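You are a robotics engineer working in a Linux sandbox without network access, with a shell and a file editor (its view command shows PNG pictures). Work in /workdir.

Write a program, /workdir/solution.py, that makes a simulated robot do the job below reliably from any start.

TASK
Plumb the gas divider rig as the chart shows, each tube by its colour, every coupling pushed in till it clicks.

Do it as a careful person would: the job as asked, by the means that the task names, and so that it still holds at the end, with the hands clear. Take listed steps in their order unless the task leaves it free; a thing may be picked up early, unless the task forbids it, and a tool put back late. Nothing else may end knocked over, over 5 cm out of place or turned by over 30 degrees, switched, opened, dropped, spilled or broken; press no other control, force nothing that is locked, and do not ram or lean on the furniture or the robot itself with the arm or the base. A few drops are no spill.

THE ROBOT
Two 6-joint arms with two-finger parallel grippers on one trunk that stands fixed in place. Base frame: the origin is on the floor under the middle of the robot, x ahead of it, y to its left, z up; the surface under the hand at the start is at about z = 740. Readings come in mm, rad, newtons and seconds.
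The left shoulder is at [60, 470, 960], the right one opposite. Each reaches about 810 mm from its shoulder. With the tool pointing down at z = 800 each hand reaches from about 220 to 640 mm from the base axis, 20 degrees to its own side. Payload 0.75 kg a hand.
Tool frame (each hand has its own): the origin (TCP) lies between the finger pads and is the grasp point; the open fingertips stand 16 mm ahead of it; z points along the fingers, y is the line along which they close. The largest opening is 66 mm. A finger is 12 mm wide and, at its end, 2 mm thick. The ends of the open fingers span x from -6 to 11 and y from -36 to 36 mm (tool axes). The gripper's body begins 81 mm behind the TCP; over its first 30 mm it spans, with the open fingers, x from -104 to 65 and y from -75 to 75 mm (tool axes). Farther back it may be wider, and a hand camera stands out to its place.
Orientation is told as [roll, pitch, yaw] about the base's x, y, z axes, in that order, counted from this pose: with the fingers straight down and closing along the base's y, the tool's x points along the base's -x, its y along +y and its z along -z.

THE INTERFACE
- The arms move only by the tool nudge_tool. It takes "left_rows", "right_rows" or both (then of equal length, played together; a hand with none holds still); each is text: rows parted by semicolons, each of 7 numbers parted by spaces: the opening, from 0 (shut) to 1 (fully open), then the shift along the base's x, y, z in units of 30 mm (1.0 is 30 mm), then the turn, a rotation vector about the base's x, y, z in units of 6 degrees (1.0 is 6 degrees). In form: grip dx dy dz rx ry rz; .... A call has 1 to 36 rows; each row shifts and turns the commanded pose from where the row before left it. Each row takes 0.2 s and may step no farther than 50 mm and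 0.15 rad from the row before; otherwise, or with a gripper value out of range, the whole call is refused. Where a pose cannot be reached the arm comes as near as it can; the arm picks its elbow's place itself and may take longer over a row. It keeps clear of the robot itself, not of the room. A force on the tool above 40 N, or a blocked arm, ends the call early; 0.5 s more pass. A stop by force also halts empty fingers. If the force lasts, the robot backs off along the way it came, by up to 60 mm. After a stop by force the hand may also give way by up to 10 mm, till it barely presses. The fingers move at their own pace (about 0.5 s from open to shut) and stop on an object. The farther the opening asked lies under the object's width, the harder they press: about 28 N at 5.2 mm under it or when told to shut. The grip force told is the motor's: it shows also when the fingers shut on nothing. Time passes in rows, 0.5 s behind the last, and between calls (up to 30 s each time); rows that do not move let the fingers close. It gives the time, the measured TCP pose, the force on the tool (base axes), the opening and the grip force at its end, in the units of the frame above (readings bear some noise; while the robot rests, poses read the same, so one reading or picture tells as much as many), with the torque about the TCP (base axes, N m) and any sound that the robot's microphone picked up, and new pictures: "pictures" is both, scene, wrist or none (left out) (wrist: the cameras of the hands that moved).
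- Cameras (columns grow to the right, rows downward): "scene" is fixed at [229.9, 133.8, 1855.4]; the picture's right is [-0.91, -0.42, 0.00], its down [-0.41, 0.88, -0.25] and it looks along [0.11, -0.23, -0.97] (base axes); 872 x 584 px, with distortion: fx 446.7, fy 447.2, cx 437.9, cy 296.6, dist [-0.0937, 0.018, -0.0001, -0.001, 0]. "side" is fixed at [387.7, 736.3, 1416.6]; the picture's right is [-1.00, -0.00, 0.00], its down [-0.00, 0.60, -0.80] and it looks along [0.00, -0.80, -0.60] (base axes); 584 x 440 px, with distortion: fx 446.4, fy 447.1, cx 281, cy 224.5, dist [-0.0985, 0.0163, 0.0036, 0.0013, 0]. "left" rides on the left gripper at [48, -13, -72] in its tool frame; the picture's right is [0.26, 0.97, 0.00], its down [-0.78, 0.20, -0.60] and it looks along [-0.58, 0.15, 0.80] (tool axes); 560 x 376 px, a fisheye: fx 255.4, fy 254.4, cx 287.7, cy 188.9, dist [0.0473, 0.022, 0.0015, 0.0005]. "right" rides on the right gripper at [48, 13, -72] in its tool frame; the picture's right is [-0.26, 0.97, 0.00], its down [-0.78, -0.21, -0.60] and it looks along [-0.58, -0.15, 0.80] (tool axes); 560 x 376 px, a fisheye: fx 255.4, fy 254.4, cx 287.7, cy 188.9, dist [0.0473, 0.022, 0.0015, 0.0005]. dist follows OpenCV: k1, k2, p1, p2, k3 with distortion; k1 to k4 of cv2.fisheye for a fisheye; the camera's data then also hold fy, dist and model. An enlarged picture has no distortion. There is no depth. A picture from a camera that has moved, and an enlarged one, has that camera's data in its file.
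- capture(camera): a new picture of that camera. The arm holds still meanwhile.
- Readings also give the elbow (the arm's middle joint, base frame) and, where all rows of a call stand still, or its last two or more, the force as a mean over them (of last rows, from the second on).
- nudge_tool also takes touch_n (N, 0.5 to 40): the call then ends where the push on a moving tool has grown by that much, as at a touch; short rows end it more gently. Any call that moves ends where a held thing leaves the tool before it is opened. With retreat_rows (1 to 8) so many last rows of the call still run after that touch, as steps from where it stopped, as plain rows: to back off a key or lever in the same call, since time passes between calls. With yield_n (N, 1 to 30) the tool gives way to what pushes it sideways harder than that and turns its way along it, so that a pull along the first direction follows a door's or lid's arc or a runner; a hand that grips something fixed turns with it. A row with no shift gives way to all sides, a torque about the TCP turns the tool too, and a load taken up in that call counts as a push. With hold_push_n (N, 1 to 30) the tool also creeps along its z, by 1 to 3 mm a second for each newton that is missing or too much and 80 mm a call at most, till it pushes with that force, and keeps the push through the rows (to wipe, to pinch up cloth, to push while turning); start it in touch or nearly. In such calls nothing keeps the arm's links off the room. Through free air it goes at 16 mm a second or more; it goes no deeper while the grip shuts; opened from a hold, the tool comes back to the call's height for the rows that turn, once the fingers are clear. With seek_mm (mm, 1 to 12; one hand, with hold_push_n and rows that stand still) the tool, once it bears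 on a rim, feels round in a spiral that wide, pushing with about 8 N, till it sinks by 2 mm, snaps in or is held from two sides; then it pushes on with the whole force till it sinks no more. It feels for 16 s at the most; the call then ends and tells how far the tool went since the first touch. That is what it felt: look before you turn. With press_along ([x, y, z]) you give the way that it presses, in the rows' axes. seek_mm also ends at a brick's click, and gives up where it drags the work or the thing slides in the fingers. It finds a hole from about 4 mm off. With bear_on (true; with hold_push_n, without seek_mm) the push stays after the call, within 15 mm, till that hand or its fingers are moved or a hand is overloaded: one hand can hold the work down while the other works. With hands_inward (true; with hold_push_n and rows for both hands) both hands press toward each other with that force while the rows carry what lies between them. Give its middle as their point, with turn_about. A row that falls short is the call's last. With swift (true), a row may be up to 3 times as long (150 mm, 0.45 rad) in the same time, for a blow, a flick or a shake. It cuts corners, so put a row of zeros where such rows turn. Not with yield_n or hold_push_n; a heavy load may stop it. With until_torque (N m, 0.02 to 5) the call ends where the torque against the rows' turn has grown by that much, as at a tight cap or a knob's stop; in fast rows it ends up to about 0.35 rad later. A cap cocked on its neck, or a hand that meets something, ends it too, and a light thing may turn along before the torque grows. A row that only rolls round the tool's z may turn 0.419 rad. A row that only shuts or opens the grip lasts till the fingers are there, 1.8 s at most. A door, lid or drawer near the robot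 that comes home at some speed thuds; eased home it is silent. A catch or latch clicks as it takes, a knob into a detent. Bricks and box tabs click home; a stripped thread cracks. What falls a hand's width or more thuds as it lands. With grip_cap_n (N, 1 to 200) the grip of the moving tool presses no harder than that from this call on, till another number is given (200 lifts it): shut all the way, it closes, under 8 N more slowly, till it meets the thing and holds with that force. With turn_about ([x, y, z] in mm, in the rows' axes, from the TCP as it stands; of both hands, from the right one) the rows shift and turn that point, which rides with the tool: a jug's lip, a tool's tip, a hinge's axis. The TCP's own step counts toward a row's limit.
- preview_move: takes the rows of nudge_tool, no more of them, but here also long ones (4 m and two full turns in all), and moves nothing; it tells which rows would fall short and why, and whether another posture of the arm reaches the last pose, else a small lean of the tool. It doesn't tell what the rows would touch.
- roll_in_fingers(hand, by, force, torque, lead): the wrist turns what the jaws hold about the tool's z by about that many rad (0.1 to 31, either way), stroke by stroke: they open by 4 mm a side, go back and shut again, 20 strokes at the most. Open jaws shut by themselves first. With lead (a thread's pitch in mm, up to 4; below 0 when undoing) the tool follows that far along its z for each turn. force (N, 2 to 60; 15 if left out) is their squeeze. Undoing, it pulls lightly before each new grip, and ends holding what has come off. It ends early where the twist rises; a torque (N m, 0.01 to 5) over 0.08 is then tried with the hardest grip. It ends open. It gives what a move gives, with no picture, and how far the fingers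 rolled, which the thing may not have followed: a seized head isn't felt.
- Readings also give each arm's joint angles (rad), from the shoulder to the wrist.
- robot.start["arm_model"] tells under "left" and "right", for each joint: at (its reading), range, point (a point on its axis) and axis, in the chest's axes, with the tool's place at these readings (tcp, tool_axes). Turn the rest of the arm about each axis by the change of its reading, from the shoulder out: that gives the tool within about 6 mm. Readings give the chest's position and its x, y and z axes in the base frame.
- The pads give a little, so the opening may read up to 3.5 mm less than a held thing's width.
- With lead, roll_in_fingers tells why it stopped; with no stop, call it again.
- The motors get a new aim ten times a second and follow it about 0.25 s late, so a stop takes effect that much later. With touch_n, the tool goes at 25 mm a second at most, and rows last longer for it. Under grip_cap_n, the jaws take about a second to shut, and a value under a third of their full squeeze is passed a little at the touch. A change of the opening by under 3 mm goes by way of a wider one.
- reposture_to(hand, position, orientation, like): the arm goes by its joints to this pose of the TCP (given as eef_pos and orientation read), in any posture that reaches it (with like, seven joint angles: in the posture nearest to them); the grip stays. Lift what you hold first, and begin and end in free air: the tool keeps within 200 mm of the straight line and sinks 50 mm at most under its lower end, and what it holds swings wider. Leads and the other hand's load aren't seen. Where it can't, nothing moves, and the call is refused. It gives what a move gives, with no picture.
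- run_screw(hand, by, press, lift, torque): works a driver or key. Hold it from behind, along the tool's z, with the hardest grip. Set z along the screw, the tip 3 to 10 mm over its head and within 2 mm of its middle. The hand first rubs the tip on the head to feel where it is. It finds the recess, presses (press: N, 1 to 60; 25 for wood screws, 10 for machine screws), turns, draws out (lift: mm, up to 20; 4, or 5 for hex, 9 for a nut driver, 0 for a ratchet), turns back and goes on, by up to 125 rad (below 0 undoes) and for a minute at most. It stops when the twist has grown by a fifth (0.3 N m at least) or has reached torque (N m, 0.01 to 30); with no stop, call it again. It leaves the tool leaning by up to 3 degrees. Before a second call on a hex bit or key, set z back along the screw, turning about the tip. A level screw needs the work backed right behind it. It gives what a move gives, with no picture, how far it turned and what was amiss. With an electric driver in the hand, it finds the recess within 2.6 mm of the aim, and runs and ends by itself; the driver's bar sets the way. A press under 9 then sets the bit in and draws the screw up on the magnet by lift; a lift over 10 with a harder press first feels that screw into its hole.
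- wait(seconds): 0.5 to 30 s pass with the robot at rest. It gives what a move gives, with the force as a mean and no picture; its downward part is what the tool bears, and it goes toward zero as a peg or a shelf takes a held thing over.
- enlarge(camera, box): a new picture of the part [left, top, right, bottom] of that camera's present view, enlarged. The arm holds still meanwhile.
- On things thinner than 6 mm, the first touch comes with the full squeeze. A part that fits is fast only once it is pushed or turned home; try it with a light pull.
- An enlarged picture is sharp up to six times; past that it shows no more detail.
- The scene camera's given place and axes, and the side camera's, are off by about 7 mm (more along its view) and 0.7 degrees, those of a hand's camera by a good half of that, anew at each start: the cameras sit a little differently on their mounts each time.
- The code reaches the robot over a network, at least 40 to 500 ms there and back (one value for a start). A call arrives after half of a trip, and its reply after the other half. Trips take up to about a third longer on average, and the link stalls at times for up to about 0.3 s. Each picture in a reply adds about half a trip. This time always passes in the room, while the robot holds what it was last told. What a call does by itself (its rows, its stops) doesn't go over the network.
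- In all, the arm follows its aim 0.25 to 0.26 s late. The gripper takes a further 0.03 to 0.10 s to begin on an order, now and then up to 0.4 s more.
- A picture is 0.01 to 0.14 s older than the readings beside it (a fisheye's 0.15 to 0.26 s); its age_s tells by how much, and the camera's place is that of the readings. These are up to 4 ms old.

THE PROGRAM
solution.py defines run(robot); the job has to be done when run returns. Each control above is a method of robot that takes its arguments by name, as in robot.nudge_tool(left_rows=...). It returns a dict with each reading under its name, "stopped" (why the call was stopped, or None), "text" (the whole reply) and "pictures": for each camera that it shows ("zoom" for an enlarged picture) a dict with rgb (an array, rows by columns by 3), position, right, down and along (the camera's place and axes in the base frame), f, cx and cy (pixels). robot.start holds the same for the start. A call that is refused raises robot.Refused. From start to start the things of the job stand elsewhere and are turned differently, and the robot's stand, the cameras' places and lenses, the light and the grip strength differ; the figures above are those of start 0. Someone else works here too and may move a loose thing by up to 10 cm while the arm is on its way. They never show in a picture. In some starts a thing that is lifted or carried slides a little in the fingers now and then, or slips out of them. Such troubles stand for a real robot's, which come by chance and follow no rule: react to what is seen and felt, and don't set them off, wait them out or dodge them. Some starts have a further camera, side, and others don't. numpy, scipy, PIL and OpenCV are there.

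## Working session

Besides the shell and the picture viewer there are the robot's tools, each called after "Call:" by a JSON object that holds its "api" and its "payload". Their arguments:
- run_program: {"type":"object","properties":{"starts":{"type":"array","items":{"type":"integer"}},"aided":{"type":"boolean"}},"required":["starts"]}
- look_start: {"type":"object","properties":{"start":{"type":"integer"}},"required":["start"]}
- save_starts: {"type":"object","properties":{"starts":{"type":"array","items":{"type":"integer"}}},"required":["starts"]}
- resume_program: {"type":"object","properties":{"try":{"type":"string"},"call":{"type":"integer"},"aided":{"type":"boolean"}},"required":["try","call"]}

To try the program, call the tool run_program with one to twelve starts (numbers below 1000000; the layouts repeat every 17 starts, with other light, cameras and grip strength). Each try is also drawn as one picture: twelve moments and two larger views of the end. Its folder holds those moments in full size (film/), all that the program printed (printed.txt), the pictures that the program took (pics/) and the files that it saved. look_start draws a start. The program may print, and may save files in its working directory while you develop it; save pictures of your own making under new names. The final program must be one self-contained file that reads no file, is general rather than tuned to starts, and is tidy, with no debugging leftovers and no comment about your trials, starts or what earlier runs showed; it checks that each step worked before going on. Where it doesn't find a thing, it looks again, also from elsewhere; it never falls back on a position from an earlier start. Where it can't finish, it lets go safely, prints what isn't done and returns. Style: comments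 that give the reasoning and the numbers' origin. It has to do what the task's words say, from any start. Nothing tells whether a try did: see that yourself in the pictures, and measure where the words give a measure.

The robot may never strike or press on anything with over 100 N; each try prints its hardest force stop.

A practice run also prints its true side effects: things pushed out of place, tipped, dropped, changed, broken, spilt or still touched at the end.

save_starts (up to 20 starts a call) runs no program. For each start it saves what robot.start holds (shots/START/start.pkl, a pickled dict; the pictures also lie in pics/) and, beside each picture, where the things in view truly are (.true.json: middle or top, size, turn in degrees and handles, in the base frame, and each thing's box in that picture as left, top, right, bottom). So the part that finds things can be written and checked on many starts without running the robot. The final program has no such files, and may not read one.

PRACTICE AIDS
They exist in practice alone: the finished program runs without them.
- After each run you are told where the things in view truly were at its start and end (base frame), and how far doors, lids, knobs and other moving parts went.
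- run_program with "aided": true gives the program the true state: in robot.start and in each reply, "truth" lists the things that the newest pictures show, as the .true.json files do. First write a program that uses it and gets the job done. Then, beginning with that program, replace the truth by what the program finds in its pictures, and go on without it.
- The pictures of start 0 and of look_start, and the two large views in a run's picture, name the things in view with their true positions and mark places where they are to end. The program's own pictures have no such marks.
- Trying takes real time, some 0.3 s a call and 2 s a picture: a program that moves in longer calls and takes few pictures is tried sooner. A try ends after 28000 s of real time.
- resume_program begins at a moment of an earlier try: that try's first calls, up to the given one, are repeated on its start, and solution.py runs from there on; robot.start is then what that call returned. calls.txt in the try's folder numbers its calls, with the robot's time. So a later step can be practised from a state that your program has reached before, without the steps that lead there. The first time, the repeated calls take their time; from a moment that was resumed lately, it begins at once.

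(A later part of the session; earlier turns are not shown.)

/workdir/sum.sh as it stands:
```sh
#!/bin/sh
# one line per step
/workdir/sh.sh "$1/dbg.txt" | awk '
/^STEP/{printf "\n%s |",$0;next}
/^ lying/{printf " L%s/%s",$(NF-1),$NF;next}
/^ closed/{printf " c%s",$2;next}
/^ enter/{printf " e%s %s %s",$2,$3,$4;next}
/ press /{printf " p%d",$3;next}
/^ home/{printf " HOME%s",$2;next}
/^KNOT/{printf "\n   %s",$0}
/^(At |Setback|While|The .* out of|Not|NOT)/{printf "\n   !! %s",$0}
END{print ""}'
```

```bash
cd /workdir && cat src/g_skills.py
```

```text
# ---------------------------------------------------------------------------------------------------------------
# Handling a coupling

EDGE_REACHES = np.array([3, 1.5, 0.8, 0.5])


def lower(hand, pose, heights):
    """Comes down on a pose in stages, each of which makes up for what the one before fell short."""
    for height in heights:
        hand.move(shifted(pose, Z * height), pace=15)
    for _ in range(3):
        hand.move(pose, pace=8, touching=True)
        miss = hand.pose[0] - pose[0]
        # Friction alone reads up to 11 N upward; more means that the hand already bears on something.
        if (np.linalg.norm(miss[:2]) < 3.5 and miss[2] < 1.8) or hand.force[2] > 17:
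            return


def measure_lying(view, coupling):
    """Where a coupling lies exactly, by a close view.  It may stand on its stem, with its tail propped on a tube."""
    colour, pixel = coupling.colour, view.scale(coupling.middle)
    outline = coupling_outline(view, lying_pose, view.seen * ~view.foreign(colour, int(pixel)))
    propped = [np.r_[coupling.x[:2], STEM[2] + STEM[1] * np.sin(dip), coupling.x[3], -dip] for dip in (0.3, 0.6)]
    best, best_share = None, 0.4
    for start in [coupling.x] + propped:
        x, score = refine_match([view], colour, lying_pose, start, [4, 4, 0, 12 * DEG, 0])
        print('  rough', x[:3].round(1), (x[3:] / DEG).round(1), round(score))  #D
        if score > LEAST_MATCH / 2:     # seen from behind, it shows less than from above
            x, found = fit_outline(outline, view.tint(HUES[colour]), x, np.array([5, 5, 2, 8 * DEG, 3 * DEG]),
                                   pixel * EDGE_REACHES, 0.04)
            print('  lying', x[:3].round(1), (x[3:] / DEG).round(1), 'moved', (x - coupling.x)[:3].round(1), len(found), round(score), found.mean().round(2))  #D
            if found.sum() > max(15, best_share * len(found)):
                best, best_share = x, found.mean() + 0.15       # a later guess has to be clearly better
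        if best_share >= 1:
            break
    if best is None:
        raise Setback("the %s coupling doesn't show where it was seen" % colour)
    return best


def pick(hand, coupling, move, jaws):
    """Checks from close by where the coupling lies, and shuts the fingers on its body."""
    sides = spread(jaws, move.twist)

    def grasp_pose(x):
        pose = lying_pose(x)
        tool = tool_at(shifted(pose, pose[1][:, 1] * (sides[0] - sides[1]) / 2), move.held, move.twist)
        rise = jaws.height - fingertip_height(tool, sides.sum())
        return shifted(tool, Z * (rise if x[2] < LYING + 6 else max(rise, -2)))

    hand.grip = sides.sum() / FULL_OPENING
    hand.travel(above(grasp_pose(coupling.x)), rest=2)
    x = measure_lying(hand.zoom(coupling.middle + grid([-42, 42], [-42, 42], [0])), coupling)
    if np.isinf(posture_cost(hand, grasp_pose(x), 1.1, LEEWAY)):
        x[3:] = coupling.x[3:]          # the hand keeps the heading that was planned
    lower(hand, grasp_pose(x), (20,))
    # While a coupling is merely drawn out from under a tube, it does no harm if the fingers catch that too.
    shut(hand, coupling.colour, 2 * TUBE_RADIUS if move.port is None and jaws.crowding > COVERED else 0)


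def regrip(hand, coupling, move):
    """Takes hold of a coupling that sticks in its port short of home."""
    tool = tool_at(shifted(move.goal, X * min(0, coupling.middle[0] - move.goal[0][0])), move.held)
    hand.grip = PICK_OPENING / FULL_OPENING
    hand.travel(shifted(tool, 40 * Z - 20 * X))
    lower(hand, tool, (15,))
    shut(hand, coupling.colour)


def shut(hand, colour, spare=0):
    opening = hand.opening
    hand.set_grip(0)
    width = hand.opening
    print('  closed', width)  #D
    # The body is 14.6 mm thick and the pads give by 1 to 3.5 mm; more means that a tube is caught too.
    if not 2 * BODY[2] - 3.5 < width < 2 * BODY[2] + spare:
        hand.set_grip(opening)
        raise Setback('the fingers shut to %.1f mm on the %s coupling' % (width, colour))


def carry(hand, held, pose):
    """Draws the held coupling back from the panels, raises it and takes it to a pose."""
    middle = to_world(hand.pose, held[:3])
    back, up = X * min(0, -STAND_OFF - middle[0]), Z * max(5, to_world(pose, held[:3])[2] - middle[2])
    via = [shifted(hand.pose, 0.7 * back + 0.3 * up * (middle[2] < 20)), shifted(hand.pose, back + up)]
    # The arm follows late and cuts corners: the pose that is given twice lets it get up before it sets off.
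    hand.travel(pose, via + via[-1:], rest=0)


def let_go(hand, opening=PICK_OPENING):
    """Opens the fingers and draws them up and back, along themselves and then straight up."""
    hand.relax()
    hand.set_grip(max(opening, hand.opening))
    pose = hand.pose
    away = Z * 10 - 20 * pose[1][:, 2]
    hand.move(shifted(pose, away), shifted(pose, 1.5 * away + Z * max(10, 40 - pose[0][2])), pace=20, rest=0)


def park(hand, move, covered):
    """Lays the held coupling down at the move's goal.  A covered one stays low, to slip out from under the tube."""
    pose = tool_at(move.goal, move.held)
    height = LYING + 10 if covered and np.linalg.norm(pose[0] - hand.pose[0]) < 60 else CARRY
    carry(hand, move.held, shifted(pose, Z * (height - LYING)))
    lower(hand, pose, (10,))
    let_go(hand, 24)


def tug(hand, move):
    """Pinches a tube and draws it over the bench."""
    hand.grip = TUG_OPENING / FULL_OPENING
    hand.travel(above(move.start))
    lower(hand, move.start, (20,))
    hand.set_grip(0)
    print('  closed', hand.opening)  #D
    if hand.opening > 2 * TUBE_RADIUS:
        hand.set_grip(TUG_OPENING)
        raise Setback('the fingers caught more than one tube')
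    hand.move(shifted(move.start, 8 * Z), move.goal, pace=10)
    let_go(hand, TUG_OPENING)


class Insertion:
    """Aims the held coupling at its port and pushes it in till it clicks."""

    def __init__(self, move, colour):
        self.hand, self.held, self.port = move.hand, move.held, move.port
        self.colour, self.mouth, self.axes = colour, PORTS[move.port], move.goal[1]

    def at(self, depth):
        """The tool's pose when the stem's tip is this deep in the port."""
        return tool_at((self.mouth + X * (depth - STEM[1]), self.axes), self.held)

    @property
    def tip(self):
        """Where the stem's tip is, from the port's mouth."""
        return to_world(compose(self.hand.pose, held_pose(self.held)), X * STEM[1]) - self.mouth

    @property
    def inside(self):
        return self.tip[0] > 3 and np.linalg.norm(self.tip[1:]) < RING_RADIUS

    def sight(self):
        """Measures in one enlarged picture how the coupling sits in the fingers and where the port is."""
        hand = self.hand
        around = to_world(compose(hand.pose, held_pose(self.held)), grid([-26, 28], [-11, 11], [-11, 11]))
        view = hand.zoom(np.vstack([around, self.mouth + grid([0], [-19, 19], [-19, 19])]))

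        def pose_of(x):
            return compose(view.tool, held_pose(x))

        start, score = refine_match([view], self.colour, pose_of, self.held, [3, 0, 3, 8 * DEG, 0])
        outline = coupling_outline(view, pose_of, view.beyond_fingers([-hand.side]))
        fits = [fit_outline(outline, view.tint(HUES[self.colour]), x, np.array([4, 0.4, 3, 8 * DEG, 1.5 * DEG]),
                            view.scale(pose_of(x)[0]) * EDGE_REACHES, 0.04, x * [1, 0, 1, 1, 0])
                for x in (self.held, start)]
        held, found = max(fits, key=lambda fit: fit[1].mean())
        print('  held', [(f[0][:3].round(1), (f[0][3:] / DEG).round(1), f[1].mean().round(2)) for f in fits], start[:3].round(1), round(start[3] / DEG), round(score))  #D
        if found.mean() < 0.4:
            raise Setback("the %s coupling doesn't show properly in the fingers" % self.colour)
        self.held = held
        parts = [(COLLAR[0], BODY[1] + 0.5, BODY[2] + 0.2), (STEM[0], STEM[1] + 0.5, STEM[2] + 0.5)]
        mouth, count = fit_port(view, PORTS[self.port],
                                lambda pixels: part_in_sight(view, pose_of(held), pixels, parts) >= 0)
        print('  port', (mouth - PORTS[self.port]).round(1), count)  #D
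        # Where too little of the port shows, the survey's place for it stands: that is good to about a millimetre.
        if count >= 15:
            self.mouth = mouth

    def aim(self):
        """Comes up to the port, looking and correcting on the way."""
        hand = self.hand
        for gap in (24, 13):
            hand.move(self.at(-gap), pace=15, rest=2)
            self.sight()
            if np.isinf(posture_cost(hand, self.at(HOME), 1.1, LEEWAY)):
                move = port_move(hand, self.held, self.port, 1.1, LEEWAY)
                if not move:
                    raise Setback('the %s coupling has slid too far in the fingers' % self.colour)
                self.axes = move.goal[1]
                hand.move(self.at(-gap), pace=15)
        for gap in (6, 4, 3):
            hand.move(self.at(-gap), pace=8)
            print('  tip', self.tip.round(1))  #D
            if np.linalg.norm(self.tip[1:]) < 1.8:
                break

    def enter(self):
        """Slides the stem in as far as it goes freely: 7 mm."""
        self.hand.move(self.at(7), pace=4, touching=True)
        print('  enter', self.tip.round(1))  #D
        if self.inside:
            self.mouth = self.mouth + self.tip * [0, 0.5, 0.5]      # the bore has guided the stem
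            return
        # It has caught on the rim.  A light push mostly slides it in, but it may have turned in the fingers.
        self.hand.press(self.at(self.tip[0]), X * 10)
        if self.inside:
            self.hand.relax()
            self.sight()

    def force(self, forces):
        """Pushes, or pulls, ever harder, till the coupling clicks or is outside the port."""
        try:
            if not self.inside:
                self.enter()
            for force in forces:
                self.hand.press(self.at(self.tip[0]), X * force)
                if self.hand.clicked or not self.inside:
                    break
        except Setback as setback:
            print('At %s, %s' % (PORT_NAMES[self.port], setback))
        self.hand.relax()

    def run(self):
        hand = self.hand
        if not self.inside:
            carry(hand, self.held, shifted(self.at(STEM[1] - STAND_OFF), Z * (CARRY - self.mouth[2])))
        hand.clicked = False
        for attempt in range(4):
            # A coupling that is half in may have slid back in the fingers, or sit cocked.
            self.sight() if self.inside else self.aim()
            # Seal and latch take 16 to 26 N, and more if the tube pulls sideways.
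            self.force((10, 17, 22, 25, 28, 32, 37, 42))
            if not hand.clicked and self.inside and attempt % 2:
                self.force((-12, -17, -21))         # a latched coupling bears that: it begins to give at 26 N
            if hand.clicked:
                print('  home', self.tip.round(1))  #D
                return
        raise Setback("the %s coupling doesn't click in %s" % (self.colour, PORT_NAMES[self.port]))


def free_hand(hand):
    """After a setback: lays down what the hand still holds, unless that sticks in a port, and draws the hand up."""
    pads = to_world(hand.pose, PAD)
    if hand.grip == 0 and hand.opening > TUBE_RADIUS and np.linalg.norm(PORTS - pads, axis=1).min() > STEM[1] - 3:
        pose = shifted(hand.pose, X * min(0, -STAND_OFF - pads[0]))
        drop = Z * (2 - fingertip_height(pose, hand.opening))
        pose = max((shifted(pose, -X * back) for back in (0, 20, 40, 60)),
                   key=lambda pose: min(0, clearance(shifted(pose, drop))))
        try:
            hand.move(pose, pace=10)
            lower(hand, shifted(pose, drop), (12,))
        except Setback as setback:
            print('While laying down,', setback)
    if hand.pose[0][2] < CARRY + 30:
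        let_go(hand, 24)
```

```bash
cd /workdir && cat src/h_job.py
```

```text
# ---------------------------------------------------------------------------------------------------------------
# The job

class Job:
    # The spots that the hands look down on, and from what height: 130 mm apart and staggered, so that each place
    # shows in two or three views from different sides.  The second row is for when a coupling isn't found.
    STATIONS = [((-65, -175)[k % 2], 60 - 130 * k, (160, 185)[k % 2]) for k in range(8)]
    SECOND_ROW = [((-100, -260)[k % 2], 190 - 120 * k, 200) for k in range(10)]
    MOST_STEPS, MOST_SETBACKS = 45, 14

    def __init__(self, robot):
        self.robot = robot
        self.hands = [Hand(robot, name) for name in ('left', 'right')]
        self.unsurveyed = list(self.hands)
        self.active = self.hands[0]
        self.views = {}                 # by station, as long as nothing near it has been moved
        self.chart = None               # see read_chart
        self.plugged = {}               # the colour that has clicked into each port
        self.apart = set()              # pairs of colours whose tubes were seen not to be hooked
        self.tries = Counter()

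    def use(self, hand):
        self.hands[hand is self.hands[0]].stand_aside()
        self.active = hand
        return hand

    def calibrate(self):
        for hand in list(self.unsurveyed):
            Survey(self.use(hand)).run()
            self.unsurveyed.remove(hand)
            self.look([station for station in self.STATIONS if self.hand_for(station) is hand])
            import pickle; pickle.dump({h.name: (h.offsets, h.mount, h.shoulder) for h in self.hands}, open('cal.pkl', 'wb'))  #D

    def consult_chart(self):
        """Reads the chart from above the middle of the rig, else from farther along it or with the hand tipped up."""
        for tilt, hand, aside in itertools.product((58, 66), self.hands[::-1], (0, -130, 130)):
            y = PORTS[:, 1].mean() + aside
            pose = np.array([-100, y + hand.side * 110, 400]), hand_axes(-hand.side * 25 * DEG, tilt * DEG)
            if hand.strain(hand.inverse(pose)) < 1:
                hand.grip = 1.0         # the diagram shows between the fingertips
                self.use(hand).travel(pose, rest=2)
                chart = read_chart(hand.zoom(grid([CHART_X], [y - 330, y + 330], [250])))
                print('CHART', self.robot.n, hand.name, tilt, aside, chart)  #D
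                if chart:
                    for colour, (left, right) in chart.items():
                        print('The chart has %s from %s to %s.' % (colour, PORT_NAMES[left], PORT_NAMES[right]))
                    return chart
        raise Setback("the chart can't be read")

    def hand_for(self, spot):
        """The hand on whose side of the robot a spot lies."""
        left, right = self.hands
        return left if spot[1] > left.shoulder[0][1] - left.told_shoulder[1] else right

    def look(self, stations):
        """Takes the views that are missing from these stations."""
        for hand in sorted(self.hands, key=lambda hand: hand is not self.active):
            own = sorted((s for s in stations if s not in self.views and self.hand_for(s) is hand), key=lambda s: s[1])
            if own and hand.pose[0][1] > (own[0][1] + own[-1][1]) / 2:
                own.reverse()
            for station in own:
                pose = hand.overlook(station[:2], station[2])
                try:
                    if pose and self.tries['stopped', station] < 2:
                        self.views[station] = self.use(hand).look_from(pose)
                except Setback:
                    self.tries['stopped', station] += 1
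                    raise

    def forget(self, places):
        """Gives up what the views show of the stretch of bench over which a tube is about to move."""
        low, high = min(places), max(places)
        self.views = {station: view.without(view.strip(low - 100, high + 100)) for station, view in self.views.items()
                      if not low - 200 < station[1] < high + 200}

    def map_bench(self):
        """Maps the bench.  If something is amiss, it looks again everywhere, and then from other places too."""
        for attempt in range(3):
            if attempt == 1:
                self.views.clear()
            self.look(self.STATIONS + self.SECOND_ROW * (attempt == 2))
            views = list(self.views.values())
            sure = {port: colour for port, colour in self.plugged.items() if not seems_empty(views, port, colour)}
            doubtful = set(self.plugged) - set(sure)
            bench = BenchMap(views, self.chart, sure)
            misled = any(end.faint and self.tries['failed', end.port] for end in bench.loose)
            if len(bench.couplings) == len(PORTS) and not misled and (attempt or not doubtful):
                break
        # The click stands unless both ends of the tube are seen elsewhere.
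        for port in doubtful:
            if sum(end.short_of(port) > 7 for end in bench.of(self.plugged[port])) == 2:
                print('The %s coupling has come out of %s.' % (self.plugged[port], PORT_NAMES[port]))
                del self.plugged[port]
        if bench.plugged != self.plugged:
            bench = BenchMap(views, self.chart, dict(self.plugged))
        import off; cv2.imwrite('map%03d.png' % self.robot.n, off.drawmap(bench, 1.0))  #D
        return bench

    def knots(self, bench):
        """Looks from high up where tubes may be hooked, and gives for each knot the upper and the lower tube's end."""
        for one, other, close in possible_knots(bench):
            pair, swapped = (one.colour, other.colour), one.middle[1] < other.middle[1]
            hand = self.hand_for(close.mean(0))
            pose = hand.overlook((close.min(0) + close.max(0))[:2] / 2, 290)
            if not pose or self.tries[pair] > 5 or (pair in self.apart and not swapped):
                continue
            self.tries[pair] += 1
            self.use(hand).travel(pose, rest=2)
            view = hand.zoom(np.vstack([close + margin for margin in grid([-25, 25], [-40, 40], [0])]))
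            ends = one, other
            # Each crossing as its distance from the two ends, and which of them belongs to the upper tube.
            found = sorted((np.linalg.norm(place - (one.middle + other.middle) / 2), k) for k in (0, 1)
                           for place in crossings(view, ends[k].colour, ends[1 - k].colour))
            print('KNOT', self.robot.n, pair, swapped, [(round(d), pair[k]) for d, k in found]); import off; cv2.imwrite('knot%03d.png' % self.robot.n, off.show(view))  #D
            uppers = [k for _, k in found]
            if len(set(uppers)) == 2 or (swapped and uppers):
                self.apart.discard(pair)
                yield ends[uppers[0]], ends[1 - uppers[0]]
            else:
                self.apart.add(pair)

    def step(self, bench):
        """Moves one coupling: into its port, or to a better place on the bench."""
        coupling, move = plan(self.hands, bench, list(self.knots(bench)), self.tries)
        jaws, hand, port = choose_jaws(bench, coupling), self.use(move.hand), coupling.port
        print('STEP', self.robot.n, 'TUG', coupling.colour, coupling.middle.round(), move.hand.name, move.start[0].round(), move.goal[0].round()) if isinstance(move, Tug) else print('STEP', self.robot.n, coupling.colour, coupling.middle.round(), round(coupling.x[3] / DEG), '->', port, 'park %s %d' % (move.goal[0].round(), round(np.arctan2(move.goal[1][1, 0], move.goal[1][0, 0]) / DEG)) if move.port is None else '', move.hand.name, (move.held[3:] / DEG).round(), round(move.twist / DEG), round(move.cost, 2), jaws.shift, jaws.sides.round(1), jaws.height, flush=True)  #D
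        self.forget([move.goal[0][1]] + [end.middle[1] for end in bench.of(coupling.colour)])
        if isinstance(move, Tug):
            self.tries['tugged', port] += 1
            self.tries['streak', port] = 0
            tug(hand, move)
            return
        try:
            if move.port is not None and coupling.short_of(port) < HOME:
                regrip(hand, coupling, move)
            else:
                pick(hand, coupling, move, jaws)
            if move.port is None:
                park(hand, move, jaws.crowding > COVERED)
                self.tries['parked', port] += 1
            else:
                Insertion(move, coupling.colour).run()
                self.plugged[port] = coupling.colour
                print('The %s tube has clicked into %s.' % (coupling.colour, PORT_NAMES[port]))
                let_go(hand)
        except Setback:
            self.tries.update([('failed', port), ('streak', port)])
            raise
        self.tries['streak', port] = 0

    def run(self):
        for _ in range(self.MOST_STEPS):
            try:
                self.calibrate()
                self.chart = self.chart or self.consult_chart()
                if len(self.plugged) == len(PORTS):
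                    self.views.clear()          # the last look takes in every port afresh
                bench = self.map_bench()
                if len(self.plugged) == len(PORTS):
                    break
                self.step(bench)
            except Setback as setback:
                print('Setback:', setback)
                self.views.clear()
                persist(free_hand, self.active)
                self.tries['setbacks'] += 1
                if self.tries['setbacks'] == self.MOST_SETBACKS:
                    break
        for hand in sorted(self.hands, key=lambda hand: hand is not self.active):
            persist(Hand.stand_aside, hand)
        empty = ', '.join(name for port, name in enumerate(PORT_NAMES) if port not in self.plugged)
        print('Not done: no coupling is latched in %s.' % empty if empty else 'The rig is plumbed as the chart shows.')


def persist(action, hand):
    """Gives a move that gets a hand clear up to three tries."""
    for _ in range(3):
        try:
            return action(hand)
        except Setback as setback:
            print('While getting clear,', setback)


def run(robot):
    import sys; sys.path.insert(0, '/workdir'); from dev import Log; out = sys.stdout; sys.stdout = open('dbg.txt', 'w', buffering=1); np.set_printoptions(suppress=True, linewidth=250, legacy='1.25'); robot = Log(robot)  #D
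    job = Job(robot)
    job.run()
    print(len(job.plugged), 'plugged; setbacks', job.tries['setbacks'], file=out)  #D
```

```bash
cd /workdir && cat src/f_plan.py
```

```text
# ---------------------------------------------------------------------------------------------------------------
# Planning

# How the fingers come down round a coupling: how crowded it is there (0 to 3), the pads' shift along its axis, the
# distances of the left and right fingertip from that axis, their height over the bench, and the ports in use.
Jaws = namedtuple('Jaws', 'crowding shift sides height plugged')
WIDE_JAWS = Jaws(0.0, -2, np.full(2, PICK_OPENING / 2), -1.0, [])
TUG_OPENING = 16.0
COVERED = 2.0               # the crowding from which a tube touches or covers the coupling
# One pick and carry.  held: see held_pose; twist: how far the closing jaws turn the coupling on the bench; goal: the
# coupling's pose at the end, in the port or, if port is None, on the bench.
Move = namedtuple('Move', 'cost hand held twist goal port')
# A pull on a tube, between two poses of the tool.
Tug = namedtuple('Tug', 'cost hand start goal')
CARRY = 66.0                # a carried coupling passes over the plugged ones, whose tops are at 47 mm
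STAND_OFF = 73.0            # and this far from the panels its stem passes behind their collars
LIMITS = (0.55, 1.0)        # of Hand.strain(): easy moves are sought first
LEEWAY = 4.5                # how much of clearance()'s margins may be used up once the port is measured from close by


def choose_jaws(bench, coupling):
    things = np.vstack(bench.others(coupling))
    options, by_panel = [], coupling.middle[0] > -42
    for shift in (-2, -7):              # behind the middle, so that the fingers stay off the panel
        room = side_room(coupling, shift, things)
        crowding = np.interp(room.min(), [4, 7, 12, 18], [3, 1.2, 0.4, 0]) + 0.1 * ((shift < -2) != by_panel)
        # Each fingertip aims at the middle of its gap.  Where there is no gap, it stays above the tube.
        sides = ((room + BODY[2] - 2) / 2).clip(BODY[2] + 1.5, PICK_OPENING / 2)
        options.append(Jaws(crowding, shift, sides, -1.0 if room.min() > 11 else 3.0, list(bench.plugged)))
    return min(options, key=lambda jaws: jaws.crowding)


def holding(tilt, shift, skew=0.0):
    """The parameters (see held_pose) of a coupling whose axis runs through the pads' middle."""
    return np.r_[PAD - shift * hand_axes(skew, tilt)[0], tilt, skew]


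def tool_at(pose, held, twist=0.0):
    """The tool's pose when the coupling that it holds has this pose."""
    return compose((pose[0], rotation(Z * twist) @ pose[1]), invert(held_pose(held)))


def posture_cost(hand, pose, limit, leeway=0.0):
    strain = hand.strain(hand.inverse(pose))
    return 2 * strain ** 2 if strain < limit and clearance(pose) >= -leeway else np.inf


def above(pose):
    """Where the hand pauses before it comes down on this pose; from there its camera sees past the fingertips."""
    return shifted(pose, 15 * pose[1][:, 0] * [1, 1, 0] + Z * (CARRY - LYING))


def descent_cost(hand, pose, limit, opening=0.0, plugged=()):
    """The cost of a posture that the hand comes down on.  The fingers mustn't meet a plugged coupling on the way."""
    cost = posture_cost(hand, pose, limit)
    if np.isinf(cost) or hand.strain(hand.inverse(above(pose))) > 1:
        return np.inf
    x, y, z = to_world(pose, np.vstack(finger_points(opening, 8))).T
    near = y[(x > COLLAR[0] - BODY[1] - 3) & (z < PORTS[0, 2] + BODY[2])]
    return np.inf if any((abs(near - PORTS[port, 1]) < BODY[2] + 2).any() for port in plugged) else cost


def spread(jaws, twist):
    """The fingertips' distances from a coupling's axis.  One that lies askew between them needs more."""
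    return np.maximum(jaws.sides, BODY[2] + 1.5 + 17 * abs(twist))


def pick_cost(hand, pose, held, jaws, limit):
    """The cost of the best posture for a pick, and its twist.  Only at need may the fingers push tubes aside."""
    return min((descent_cost(hand, tool_at(pose, held, twist), limit, spread(jaws, twist).sum(), jaws.plugged)
                + (twist / (30 * DEG)) ** 2, twist) for twist in np.array([0, -10, 10, -20, 20, -35, 35]) * DEG
               if limit >= 1 or (spread(jaws, twist) == jaws.sides).all())


def cheapest(moves):
    return min((move for move in moves if move and np.isfinite(move.cost)), key=lambda move: move.cost, default=None)


def port_move(hand, held, port, limit, leeway=0.0):
    """The best way to stand at a port with a coupling held so, or None.

    A stretched arm reads 30 N of mere friction, near its force stop; rolling the hand toward the shoulder bends it.
    """
    goals = {roll: (PORTS[port] - X * BODY[1], heading(0, 0, -hand.side * roll * DEG)) for roll in range(-20, 26, 5)}
    return cheapest(Move(posture_cost(hand, tool_at(goal, held), limit, leeway) + abs(roll) / 250, hand, held, 0.0,
                         goal, port) for roll, goal in goals.items() if roll >= 0 or leeway)


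def port_moves(hands, port, shift, limit):
    """The moves to a port for each hand and tilt.

    A coupling may turn by 8 degrees in the pads as they shut, so a tilt that would still do then is preferred.
    """
    moves = []
    for hand, tilt in itertools.product(hands, range(20, 46, 5)):
        move = port_move(hand, holding(tilt * DEG, shift), port, limit)
        if move:
            tight = clearance(tool_at(move.goal, holding((tilt - 8) * DEG, shift))) < -LEEWAY
            moves.append(move._replace(cost=move.cost + abs(tilt - 30) / 200 + 0.4 * tight))
    return moves


def direct_move(moves, pose, jaws, limit):
    """The best of these moves for a coupling that lies at this pose, or None."""
    picks = [pick_cost(move.hand, pose, move.held, jaws, limit) for move in moves]
    return cheapest(move._replace(cost=move.cost + cost, twist=twist) for move, (cost, twist) in zip(moves, picks))


def course(bench, coupling, pose):
    """Points along a coupling and its tube as they would lie if the coupling were taken to this pose."""
    lane, partner = to_world(pose, np.outer(np.arange(-80, 15, 8), X)), bench.partner(coupling)
    return np.vstack([lane, tube_curve(pose, partner.pose)[:-2]]) if partner else lane


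def in_the_way(bench, coupling, pose):
    """The other loose couplings that it would then leave no room for a finger; more is needed beside its body."""
    points = course(bench, coupling, pose)
    return [other for other in bench.loose if other is not coupling
            and (np.linalg.norm((points - other.middle)[:, :2], axis=1).min() < 22
                 or np.linalg.norm((to_world(pose, X * BODY[0]) - other.middle)[:2]) < 34)]


def overtakes(bench, coupling, y):
    """How many loose ends a coupling would pass on its way to y that later have to pass back over its tube.

    Two such passes hook two tubes into each other, or twist one round itself.
    """
    sides = np.sign([other.port - coupling.port for other in bench.loose])      # 1 where it belongs on the left
    places = np.array([other.middle[1] for other in bench.loose])
    return ((sides * (coupling.middle[1] - places) > 0) & (sides * np.subtract.outer(y, places) < 10)).sum(-1)


def parking_spots(bench, coupling, yields_to=None, past=None):
    """Places to lay a coupling down, each as what speaks against it and the pose in which it will come to rest.

    They keep off the future tube of the coupling that it yields to, and lie on the far side of the one to get past.
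    """
    spots = grid(np.arange(-190, -69, 20), np.arange(PORTS[-1, 1] - 60, 70, 10), [LYING], [0], [0])
    if past:
        spots = spots[beyond(coupling, past, spots[:, 1])]
    # In the way are the other tubes and couplings, and the lanes before the other empty ports.
    lanes = grid(np.arange(-100, 0, 10), np.delete(PORTS[:, 1], [coupling.port, *bench.plugged]), [0])
    things = [bench.foreign(coupling), lanes]
    if yields_to:
        things.append(course(bench, yields_to, yields_to.home))
    room = cKDTree(np.vstack(things)[:, :2]).query(spots[:, :2], 2)[0][:, 1]
    costs = (np.linalg.norm(spots[:, :3] - coupling.middle, axis=1) / 100 + (36 - room).clip(0) / 6
             + 3 * overtakes(bench, coupling, spots[:, 1]))
    partner = bench.partner(coupling)
    if partner:
        # Once it is let go, its tube springs and turns a coupling away from the other end, by 35 degrees at 220 mm.
        spots[:, 3] = np.arctan2(spots[:, 1] - partner.middle[1], 0.8 * TUBE_LENGTH)
        slack = max(0.7 * TUBE_LENGTH, bench.span(coupling.colour))
        costs += (np.linalg.norm(spots[:, :3] - partner.middle, axis=1) - slack).clip(0) / 20
    for port, colour in bench.plugged.items():
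        # A tube that touches the coupling may get caught with it, and mustn't then be pulled out of its port.
        if colour != coupling.colour and (np.linalg.norm(bench.tubes[colour] - coupling.middle, axis=1) < 15).any():
            now = max(0.35 * TUBE_LENGTH, np.linalg.norm(coupling.middle - PORTS[port]))
            costs += (np.linalg.norm(spots[:, :3] - PORTS[port], axis=1) - now).clip(0) / 8
    if past:
        # It has to get past the other's tube, not just its coupling, and so lie no farther ahead.
        costs += (spots[:, 0] - past.middle[0]).clip(0) / 100
    return [(cost + 2.5 * len(in_the_way(bench, coupling, pose)), pose)
            for cost, pose in zip(costs, map(lying_pose, spots))]


def parking_move(hands, bench, coupling, spots, limit, dead_end=1.5):
    """A move to the best of these places, or None.

    dead_end is the added cost of a place from which no hand can take the coupling on to its port.
    """
    jaws, onward = choose_jaws(bench, coupling), port_moves(hands, coupling.port, WIDE_JAWS.shift, limit)
    # A coupling that points at the robot may be taken the wrong way round, and is then turned by the wrist.
    ways = [Move(abs(tilt - 15) / 200 + skew, hand, holding(tilt * DEG, jaws.shift, skew), 0.0, None, None)
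            for hand, tilt, skew in itertools.product(hands, (0, 15, 30, 45), (0, np.pi))]
    picks = list(filter(None, (direct_move([way], coupling.pose, jaws, limit) for way in ways)))
    if not picks or (not onward and np.isinf(dead_end)):
        return None
    # It is best laid down half way to the heading that it will spring to.
    options = [(cost + abs(yaw - rotation_vector(at_rest[1])[2] / 2), yaw, at_rest)
               for cost, at_rest in spots for yaw in np.arange(-60, 61, 20) * DEG]
    best = None
    for cost, yaw, at_rest in sorted(options, key=lambda option: option[0]):
        if best and best.cost <= cost:
            break
        goal = at_rest[0], heading(yaw)
        move = cheapest(pick._replace(cost=pick.cost + descent_cost(pick.hand, tool_at(goal, pick.held), limit))
                        for pick in picks)
        if move:
            handy = all(direct_move(onward, pose, WIDE_JAWS, limit) for pose in (at_rest, goal))
            best = cheapest([best, move._replace(cost=cost + (0 if handy else dead_end), goal=goal)])
    return best


def tugging_move(hands, bench, coupling):
    """For a coupling that can't be gripped: a pull on the freest piece of tube behind it, or None."""
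    tube, others = bench.tubes[coupling.colour], cKDTree(bench.foreign(coupling)[:, :2])
    distances, partner = np.linalg.norm(tube - coupling.middle, axis=1), bench.partner(coupling)
    point, tugs = to_world(coupling.pose, X * COLLAR[0]), []
    for distance in range(35, 190, 14):
        # Follow the tube outward: on each circle round the coupling, to its point nearest to the one before.
        ring = tube[abs(distances - distance) < 3]
        if not len(ring):
            continue
        nearest = ring[np.linalg.norm(ring - point, axis=1).argmin()]
        piece = tube[np.linalg.norm((tube - nearest)[:, :2], axis=1) < 11]
        if len(piece) < 4 or (partner and np.linalg.norm(nearest - partner.middle) < distance - 30):
            continue
        point = piece.mean(0)
        along = np.r_[np.linalg.svd((piece - point)[:, :2])[2][0], 0]
        along *= np.sign(along @ (coupling.middle - point))
        pose = point, heading(wrap(2 * np.arctan2(along[1], along[0])) / 2)
        crowding = max(0, 18 - others.query(point[:2], 2)[0][1]) / 3
        # A pull along the tube slackens the rest of it, so the other end stays in its port.
        pull = -50 * unit(along + X * (coupling.middle[0] > -90)) + 8 * Z
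        for hand, tilt, twist in itertools.product(hands, (0, 15, 30, 45), (0, -25, 25)):
            start = tool_at(pose, holding(tilt * DEG, 0), twist * DEG)
            start = shifted(start, Z * (max(WIDE_JAWS.height, point[2] - 15) - fingertip_height(start, 0)))
            goal = shifted(start, pull)
            cost = descent_cost(hand, start, 1, TUG_OPENING, bench.plugged) + descent_cost(hand, goal, 1)
            tugs.append(Tug(cost + crowding + distance / 140 + (tilt + abs(twist)) / 60, hand, start, goal))
    return cheapest(tugs)


def beyond(coupling, other, y):
    """Whether y lies on the far side of another coupling, with room for a finger between the two."""
    return np.sign(other.middle[1] - coupling.middle[1]) * (y - other.middle[1]) > 28


def plugging_move(hands, bench, coupling, limit):
    jaws = choose_jaws(bench, coupling)
    moves = port_moves(hands, coupling.port, jaws.shift, min(limit, 1))
    if coupling.short_of(coupling.port) < HOME:
        return cheapest(moves)
    return direct_move(moves, coupling.pose, jaws, min(limit + 0.2, 1))     # a pick takes less force than a push


def order_cost(bench, coupling):
    """How much speaks against plugging this coupling in before the others."""
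    cost = (choose_jaws(bench, coupling).crowding + 2 * len(in_the_way(bench, coupling, coupling.home))
            + 4 * overtakes(bench, coupling, PORTS[coupling.port, 1]))
    partner, (left, right) = bench.partner(coupling), bench.chart[coupling.colour]
    if partner in bench.loose:
        # The first end should not drag the second.
        return cost + np.interp(abs(PORTS[coupling.port, 1] - partner.middle[1]) / TUBE_LENGTH, [0.6, 1], [0, 2])
    # A tube that spans far runs nearly taut across the ports in between, so those come first.
    bars = bench.span(coupling.colour) > 0.6 * TUBE_LENGTH and set(range(left + 1, right)) - set(bench.plugged)
    return cost + (20 if bars else -0.5)


def candidates(hands, bench, knots, tries):
    """Pairs of a coupling and a move (or None), the most wanted first.

    A knot is a pair of couplings; it comes undone if the first is lifted over the second.
    """
    def aside(end, **where):
        spots = parking_spots(bench, end, **where)
        return ((end, parking_move(hands, bench, end, spots, limit)) for limit in LIMITS)

    def direct(end, limit):
        # Each time that parking a coupling hasn't helped, its next move may strain the arm more.
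        return plugging_move(hands, bench, end, limit + 0.15 * tries['parked', end.port])

    moves = {end: direct(end, LIMITS[0]) for end in bench.loose}
    costs = {end: (move.cost if move else 1.2) + order_cost(bench, end)
             + 0.7 * (tries['failed', end.port] + tries['tugged', end.port]) for end, move in moves.items()}
    for upper, lower in knots:
        homeward = (lower.middle[1] - upper.middle[1]) * (lower.port - upper.port) > 0
        if homeward and bench.partner(upper) in bench.loose:
            costs[bench.partner(upper)] -= 50       # the tube's other end goes first, which makes room
        elif moves[upper] and beyond(upper, lower, PORTS[upper.port, 1]):
            costs[upper] -= 50
        else:
            yield from aside(upper, past=lower)
    for end in sorted(costs, key=costs.get)[:5]:  #D
        print('   option %.2f' % costs[end], end.colour, end.middle.round(), end.port, moves[end] and (moves[end].hand.name, round(moves[end].cost, 2)), choose_jaws(bench, end).crowding.round(2), [b.colour for b in in_the_way(bench, end, end.home)])  #D
    for end in sorted(costs, key=costs.get):
        port, streak = end.port, tries['streak', end.port]
        if end.short_of(port) > HOME:
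            # What lies in the way is put aside first, but only once.
            for other in in_the_way(bench, end, end.home):
                if not (tries['parked', other.port] or tries['failed', other.port] or other in sum(knots, ())):
                    yield from aside(other, yields_to=end)
            # A coupling that is covered, or keeps failing where it lies, is drawn out: by its body, else by its tube.
            if streak > 2:
                yield end, tugging_move(hands, bench, end)
            if streak in (2, 4) or (choose_jaws(bench, end).crowding > COVERED and tries['parked', port] < 3):
                yield from aside(end)
        for limit in LIMITS:
            yield end, direct(end, limit)
            yield end, parking_move(hands, bench, end, parking_spots(bench, end), limit, np.inf)
        yield end, tugging_move(hands, bench, end)


def plan(hands, bench, knots, tries):
    """The coupling to move next, and the move."""
    for coupling, move in candidates(hands, bench, knots, tries):
        if move:
            return coupling, move
    raise Setback('no loose coupling is in sight and in reach')
```

```bash
cd /workdir && cat stops.py bad.sh && ls runs | tail -14 && python3 stops.py runs/024* && grep -n -B12 -A6 'no clear way' runs/024_start70/dbg.txt | cut -c1-260
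```

```text
import sys
from dev import load
for run in sys.argv[1:]:
    for n,name,kw,r in load(run):
        if r.get('stopped') or (r.get('heard') and 'snap' not in str(r['heard'])): print(run[5:],n,str(r.get('stopped'))[:90],r.get('heard'))
#!/bin/sh
# troubles of a batch
cd /workdir; for d in runs/$1_start*; do echo "$d steps $(grep -c ^STEP $d/dbg.txt) chart $(grep -c ^CHART $d/dbg.txt) survey $(grep ^survey $d/dbg.txt | awk '{printf "%s ",$3}') $(grep '^mount' $d/dbg.txt | sed 's/.*\] \([0-9.]*\) \[(.*/\1/' | tr '\n' ' ')";  ./sum.sh $d | grep -B1 '!!' | grep -v "^--" | cut -c1-170; done
023_start63
023_start7
024_start68
024_start69
024_start70
024_start71
024_start72
024_start73
024_start74
024_start75
024_start79
024_start80
024_start82
024_start83
024_start68 150 stopped in row 1 (left hand): the force on the tool passed its limit at 40 N (the readings None
024_start69 363 stopped in row 3 (right hand): the force on the tool passed its limit at 40 N (the reading None
024_start69 369 stopped in row 3 (right hand): the force on the tool passed its limit at 40 N (the reading snap
024_start72 44 stopped in row 1 (left hand): the force on the tool passed its limit at 40 N (the readings None
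024_start72 141 stopped in row 3 (left hand): the force on the tool passed its limit at 40 N (the readings snap
024_start72 213 stopped in row 10 (right hand): the held thing left the tool; the commanded pose is now th None
024_start74 237 stopped in row 3 (left hand): the force on the tool passed its limit at 40 N (the readings snap
024_start74 374 stopped in row 3 (right hand): the force on the tool passed its limit at 40 N (the reading snap
024_start79 206 stopped in row 3 (left hand): the force on the tool passed its limit at 40 N (the readings None
024_start80 376 stopped in row 3 (left hand): the force on the tool passed its limit at 40 N (the readings snap
024_start82 382 stopped in row 3 (right hand): the force on the tool passed its limit at 40 N (the reading snap
492-      seat green 7 [-0.9  0. ] 376 2
493-      spot purple [ -90.1 -650.6    7. ] [ -91.6 -649.9    7. ] [-9.  0.] 578 3
494-      spot purple [ -88.3 -534.1    7. ] [ -89.  -534.8    7. ] [0. 0.] 573 3
495-   option 0.20 purple [ -92. -650.    7.] 9 ('right', 0.2) 0.0 []
496-   option 6.46 purple [ -89. -535.    7.] 8 ('right', 0.46) 0.0 ['purple']
497-STEP 297 purple [ -92. -650.    7.] -9 -> 9  right [20.  0.] -10 0.2 -2 [15. 15.] -1.0
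498-    298 right [-112.9 -647.1   75.2] err [-5.6 -2.6 -0.7] [-1.5  0.7  0.1] q [ 21  30 108 -26  31  63] dq [  9  -4  10 -26  22  21] band [ 4 14  7  3  3  2] F [-9.5 -3.9  5. ] 29.7   729.7
499-  rough [ -90.4 -649.9    7. ] [-9.1  0. ] 450
500-  lying [ -92.6 -649.4    9.1] [-7.5 -3.8] moved [-1.   0.4  2.1] 68 450 0.99
501-    300 right [ -94.7 -649.5   34.9] err [-0.5 -0.6 -1.9] [-0.3 -0.4 -0.5] q [ 18  38 104 -20  27  56] dq [  4   4   5 -29  -7  39] band [ 5 14  7  3  3  2] F [-10.9  -1.7   5.2] 29.7   732.6
502-    301 right [ -93.5 -649.5   17.9] err [ 0.7 -0.6  1.2] [ 0.   0.2 -0.1] q [ 18  40 103 -20  25  55] dq [ -3  -1  -5  13   8 -13] band [ 5 14  7  3  3  2] F [-10.8  -1.6   6.7] 29.7   734.5
503-  closed 12.9
504:Setback: no clear way for the right arm
505-    304 right [-114.3 -649.2   17.6] err [-1.7 -0.1 -0.5] [-0.2  0.5  0.3] q [ 19  38 108 -22  23  58] dq [  1   0   0  10   7 -16] band [ 5 14  7  3  3  2] F [12.5  2.6 -6.4] 12.9   739.0
506-    305 right [-115.3 -648.1   30.1] err [-2.8  1.  -1.7] [ 0.2  0.5 -0.2] q [ 19  36 108 -20  25  56] dq [ 2  2  3 14  2 -6] band [ 5 14  7  1  2  1] F [12.9  1.7 -9.2] 12.9   740.4
507-    306 right [-109.9 -650.2   24.2] err [ 2.6 -1.1  4.5] [ 0.1 -0.8  0.1] q [ 18  37 108 -23  23  59] dq [ -4 -12   3  -9  -6   2] band [ 5 14  7  1  2  1] F [-8.2 -1.3  5.3] 12.9   742.0
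508-    307 right [-109.1 -649.4   23.4] err [ 3.5 -0.2  3.7] [ 0.1 -0.7 -0. ] q [ 18  38 108 -23  23  59] dq [-2 -7 -4 -7  0  4] band [ 5 14  7  1  2  1] F [-11.4  -4.8   4.8] 12.9   743.4
509-    308 right [-111.5 -650.    22. ] err [ 1.1 -0.8  2.2] [-0.  -0.4  0.2] q [ 18  38 108 -23  23  59] dq [-2 -6  3 -7 -3  1] band [ 5 14  7  1  2  1] F [3.  1.7 4.8] 12.9   744.9
510-    311 right [-114.2 -648.5   86.2] err [4.6 0.6 2.4] [-0.3 -0.1  0.3] q [ 19  28 107 -16  33  51] dq [ -1   5 -18   0  12  -9] band [ 5 14  7  1  2  1] F [ -0.8  -2.9 -10. ] 23.8   749.7
```

```bash
cd /workdir && grep -h CHART runs/024*/dbg.txt | cut -c1-60; for s in 68:150 72:44; do d=runs/024_start${s%:*}; n=${s#*:}; echo == $d; grep -n -E "^ +($((n-3))|$((n-2))|$((n-1))|$n|$((n+1))|$((n+2))|$((n+3))|$((n+4))) " -A1 $d/dbg.txt | cut -c1-230; sed -n "$((n-2)),$((n+3))p" $d/calls.txt | cut -c1-250; done
```

```text
CHART 32 right 58 0 {'red': [0, 4], 'yellow': [1, 2], 'green
CHART 32 right 58 0 {'red': [0, 4], 'yellow': [1, 2], 'green
CHART 32 right 58 0 {'red': [0, 4], 'yellow': [1, 2], 'green
CHART 31 right 58 0 {'red': [0, 4], 'yellow': [1, 2], 'green
CHART 32 right 58 0 {'red': [0, 4], 'yellow': [1, 2], 'green
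CHART 32 right 58 0 {'red': [0, 4], 'yellow': [1, 2], 'green
CHART 32 right 58 0 None
CHART 34 right 58 -130 None
CHART 36 right 58 130 {'red': [0, 4], 'yellow': [1, 2], 'gre
CHART 32 right 58 0 {'red': [0, 4], 'yellow': [1, 2], 'green
CHART 32 right 58 0 {'red': [0, 4], 'yellow': [1, 2], 'green
CHART 32 right 58 0 {'red': [0, 4], 'yellow': [1, 2], 'green
CHART 32 right 58 0 {'red': [0, 4], 'yellow': [1, 2], 'green
CHART 32 right 58 0 {'red': [0, 4], 'yellow': [1, 2], 'green
== runs/024_start68
263:    147 left [-175.7  -31.2   18.9] err [0.8 0.5 1.8] [ 0.  -0.2  0.4] q [ -37   36  118   59   21 -105] dq [ 0 -4 -1 -3  6 -3] band [ 2 24 14  3  2  2] F [-12.3   7.2  17. ] 30.7   288.8
264:    148 left [-175.7  -31.3   18.9] err [0.8 0.4 1.8] [ 0.1 -0.1  0.1] q [ -37   36  118   59   21 -104] dq [  1  -4  -2 -11   6  12] band [ 2 24 14  3  2  2] F [-13.6   5.7  14.9] 30.4   289.8
265:    149 left [-176.   -31.2   19. ] err [0.5 0.5 1.9] [ 0.1 -0.3 -0.7] q [ -37   35  118   60   21 -105] dq [ 1 -7  5 15 -2 -1] band [ 2 24 14  3  2  2] F [ 6.2 -0.1  8.1] 29.8   290.7
266-  closed 12.7
267:    153 left [-71.1  -6.4  82.5] err [ 5.4 -6.4  5.1] [-1.5 -0.4 -0.3] q [-22  33 103  23  21 -42] dq [  1  -1 -19 -61  -5  54] band [ 2 24 14  3  2  2] F [-13.    3.5   4.6] 12.7   296.4
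268:    154 left [-54.4  -0.4  51.2] err [ 1.1 -0.4 -0.2] [-0.1 -0.  -0.6] q [-21  39 100  27  20 -44] dq [  3   2  -3 -15  -4  27] band [ 2 24 14  3  2  2] F [-12.5   4.7   6.2] 12.7   298.0
269-  held [(array([ 1.4,  0.1, 10.9]), array([24.3,  0.6]), 0.9), (array([ 1.5,  0.1, 10.7]), array([24.5,  0.5]), 0.9)] [3.8 0.  7.9] 18 415
148 289.8 s nudge_tool
149 290.7 s nudge_tool
150 291.5 s nudge_tool
151 292.5 s nudge_tool
152 293.2 s nudge_tool
153 296.4 s nudge_tool
== runs/024_start72
76:    41 left [-105.7 -262.9   19.5] err [0.2 0.2 3.1] [ 0.1 -0.4 -0.1] q [-50  52  77  15  46 -70] dq [-2 -8  4  9  2 -7] band [ 4 11  4  3  2  2] F [-7.8  7.  11. ] 30.4   107.2
77:    42 left [-105.6 -262.9   19.4] err [0.3 0.2 3. ] [ 0.1 -0.1 -0.2] q [-50  53  77  15  46 -69] dq [ 0 -7  1  2  5  3] band [ 4 11  4  3  2  2] F [-7.5  7.9 12.2] 30.8   108.1
78:    43 left [-105.6 -263.    19.4] err [0.3 0.1 3. ] [-0.  -0.2 -0.2] q [-50  53  77  15  46 -69] dq [ 0 -8  3  1  2  4] band [ 4 11  4  3  2  2] F [-6.7  7.  10.8] 30.8   109.1
79-  closed 12.6
80:    47 left [-130.2 -361.3   84.2] err [1.2 0.2 6.6] [-0.2 -0.1 -0.4] q [-58  52  64  12  52 -39] dq [  3 -12  -1  -4   8  13] band [ 4 11  4  3  2  2] F [-8.8 14.5  2.5] 12.6   114.0
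81:    48 left [-132.4 -363.5   28.4] err [-1.1 -2.  -0.1] [-0.3 -0.3 -0.5] q [-58  58  65  13  45 -41] dq [ -3  -1   3   2 -10   2] band [ 4 11  4  2  2  2] F [ 3.1 -2.6  3.9] 12.6   115.5
82-    49 left [-131.5 -360.6   20.1] err [-0.1  0.9  1.6] [ 0.2 -0.2  0.2] q [-58  59  65  14  45 -42] dq [-1 -4  3  7  4 -8] band [ 4 11  4  2  2  2] F [-5.1  7.1  6.8] 12.6   116.7
42 108.1 s nudge_tool
43 109.1 s nudge_tool
44 109.9 s nudge_tool
45 110.8 s nudge_tool
46 111.6 s nudge_tool
47 114.0 s nudge_tool
```

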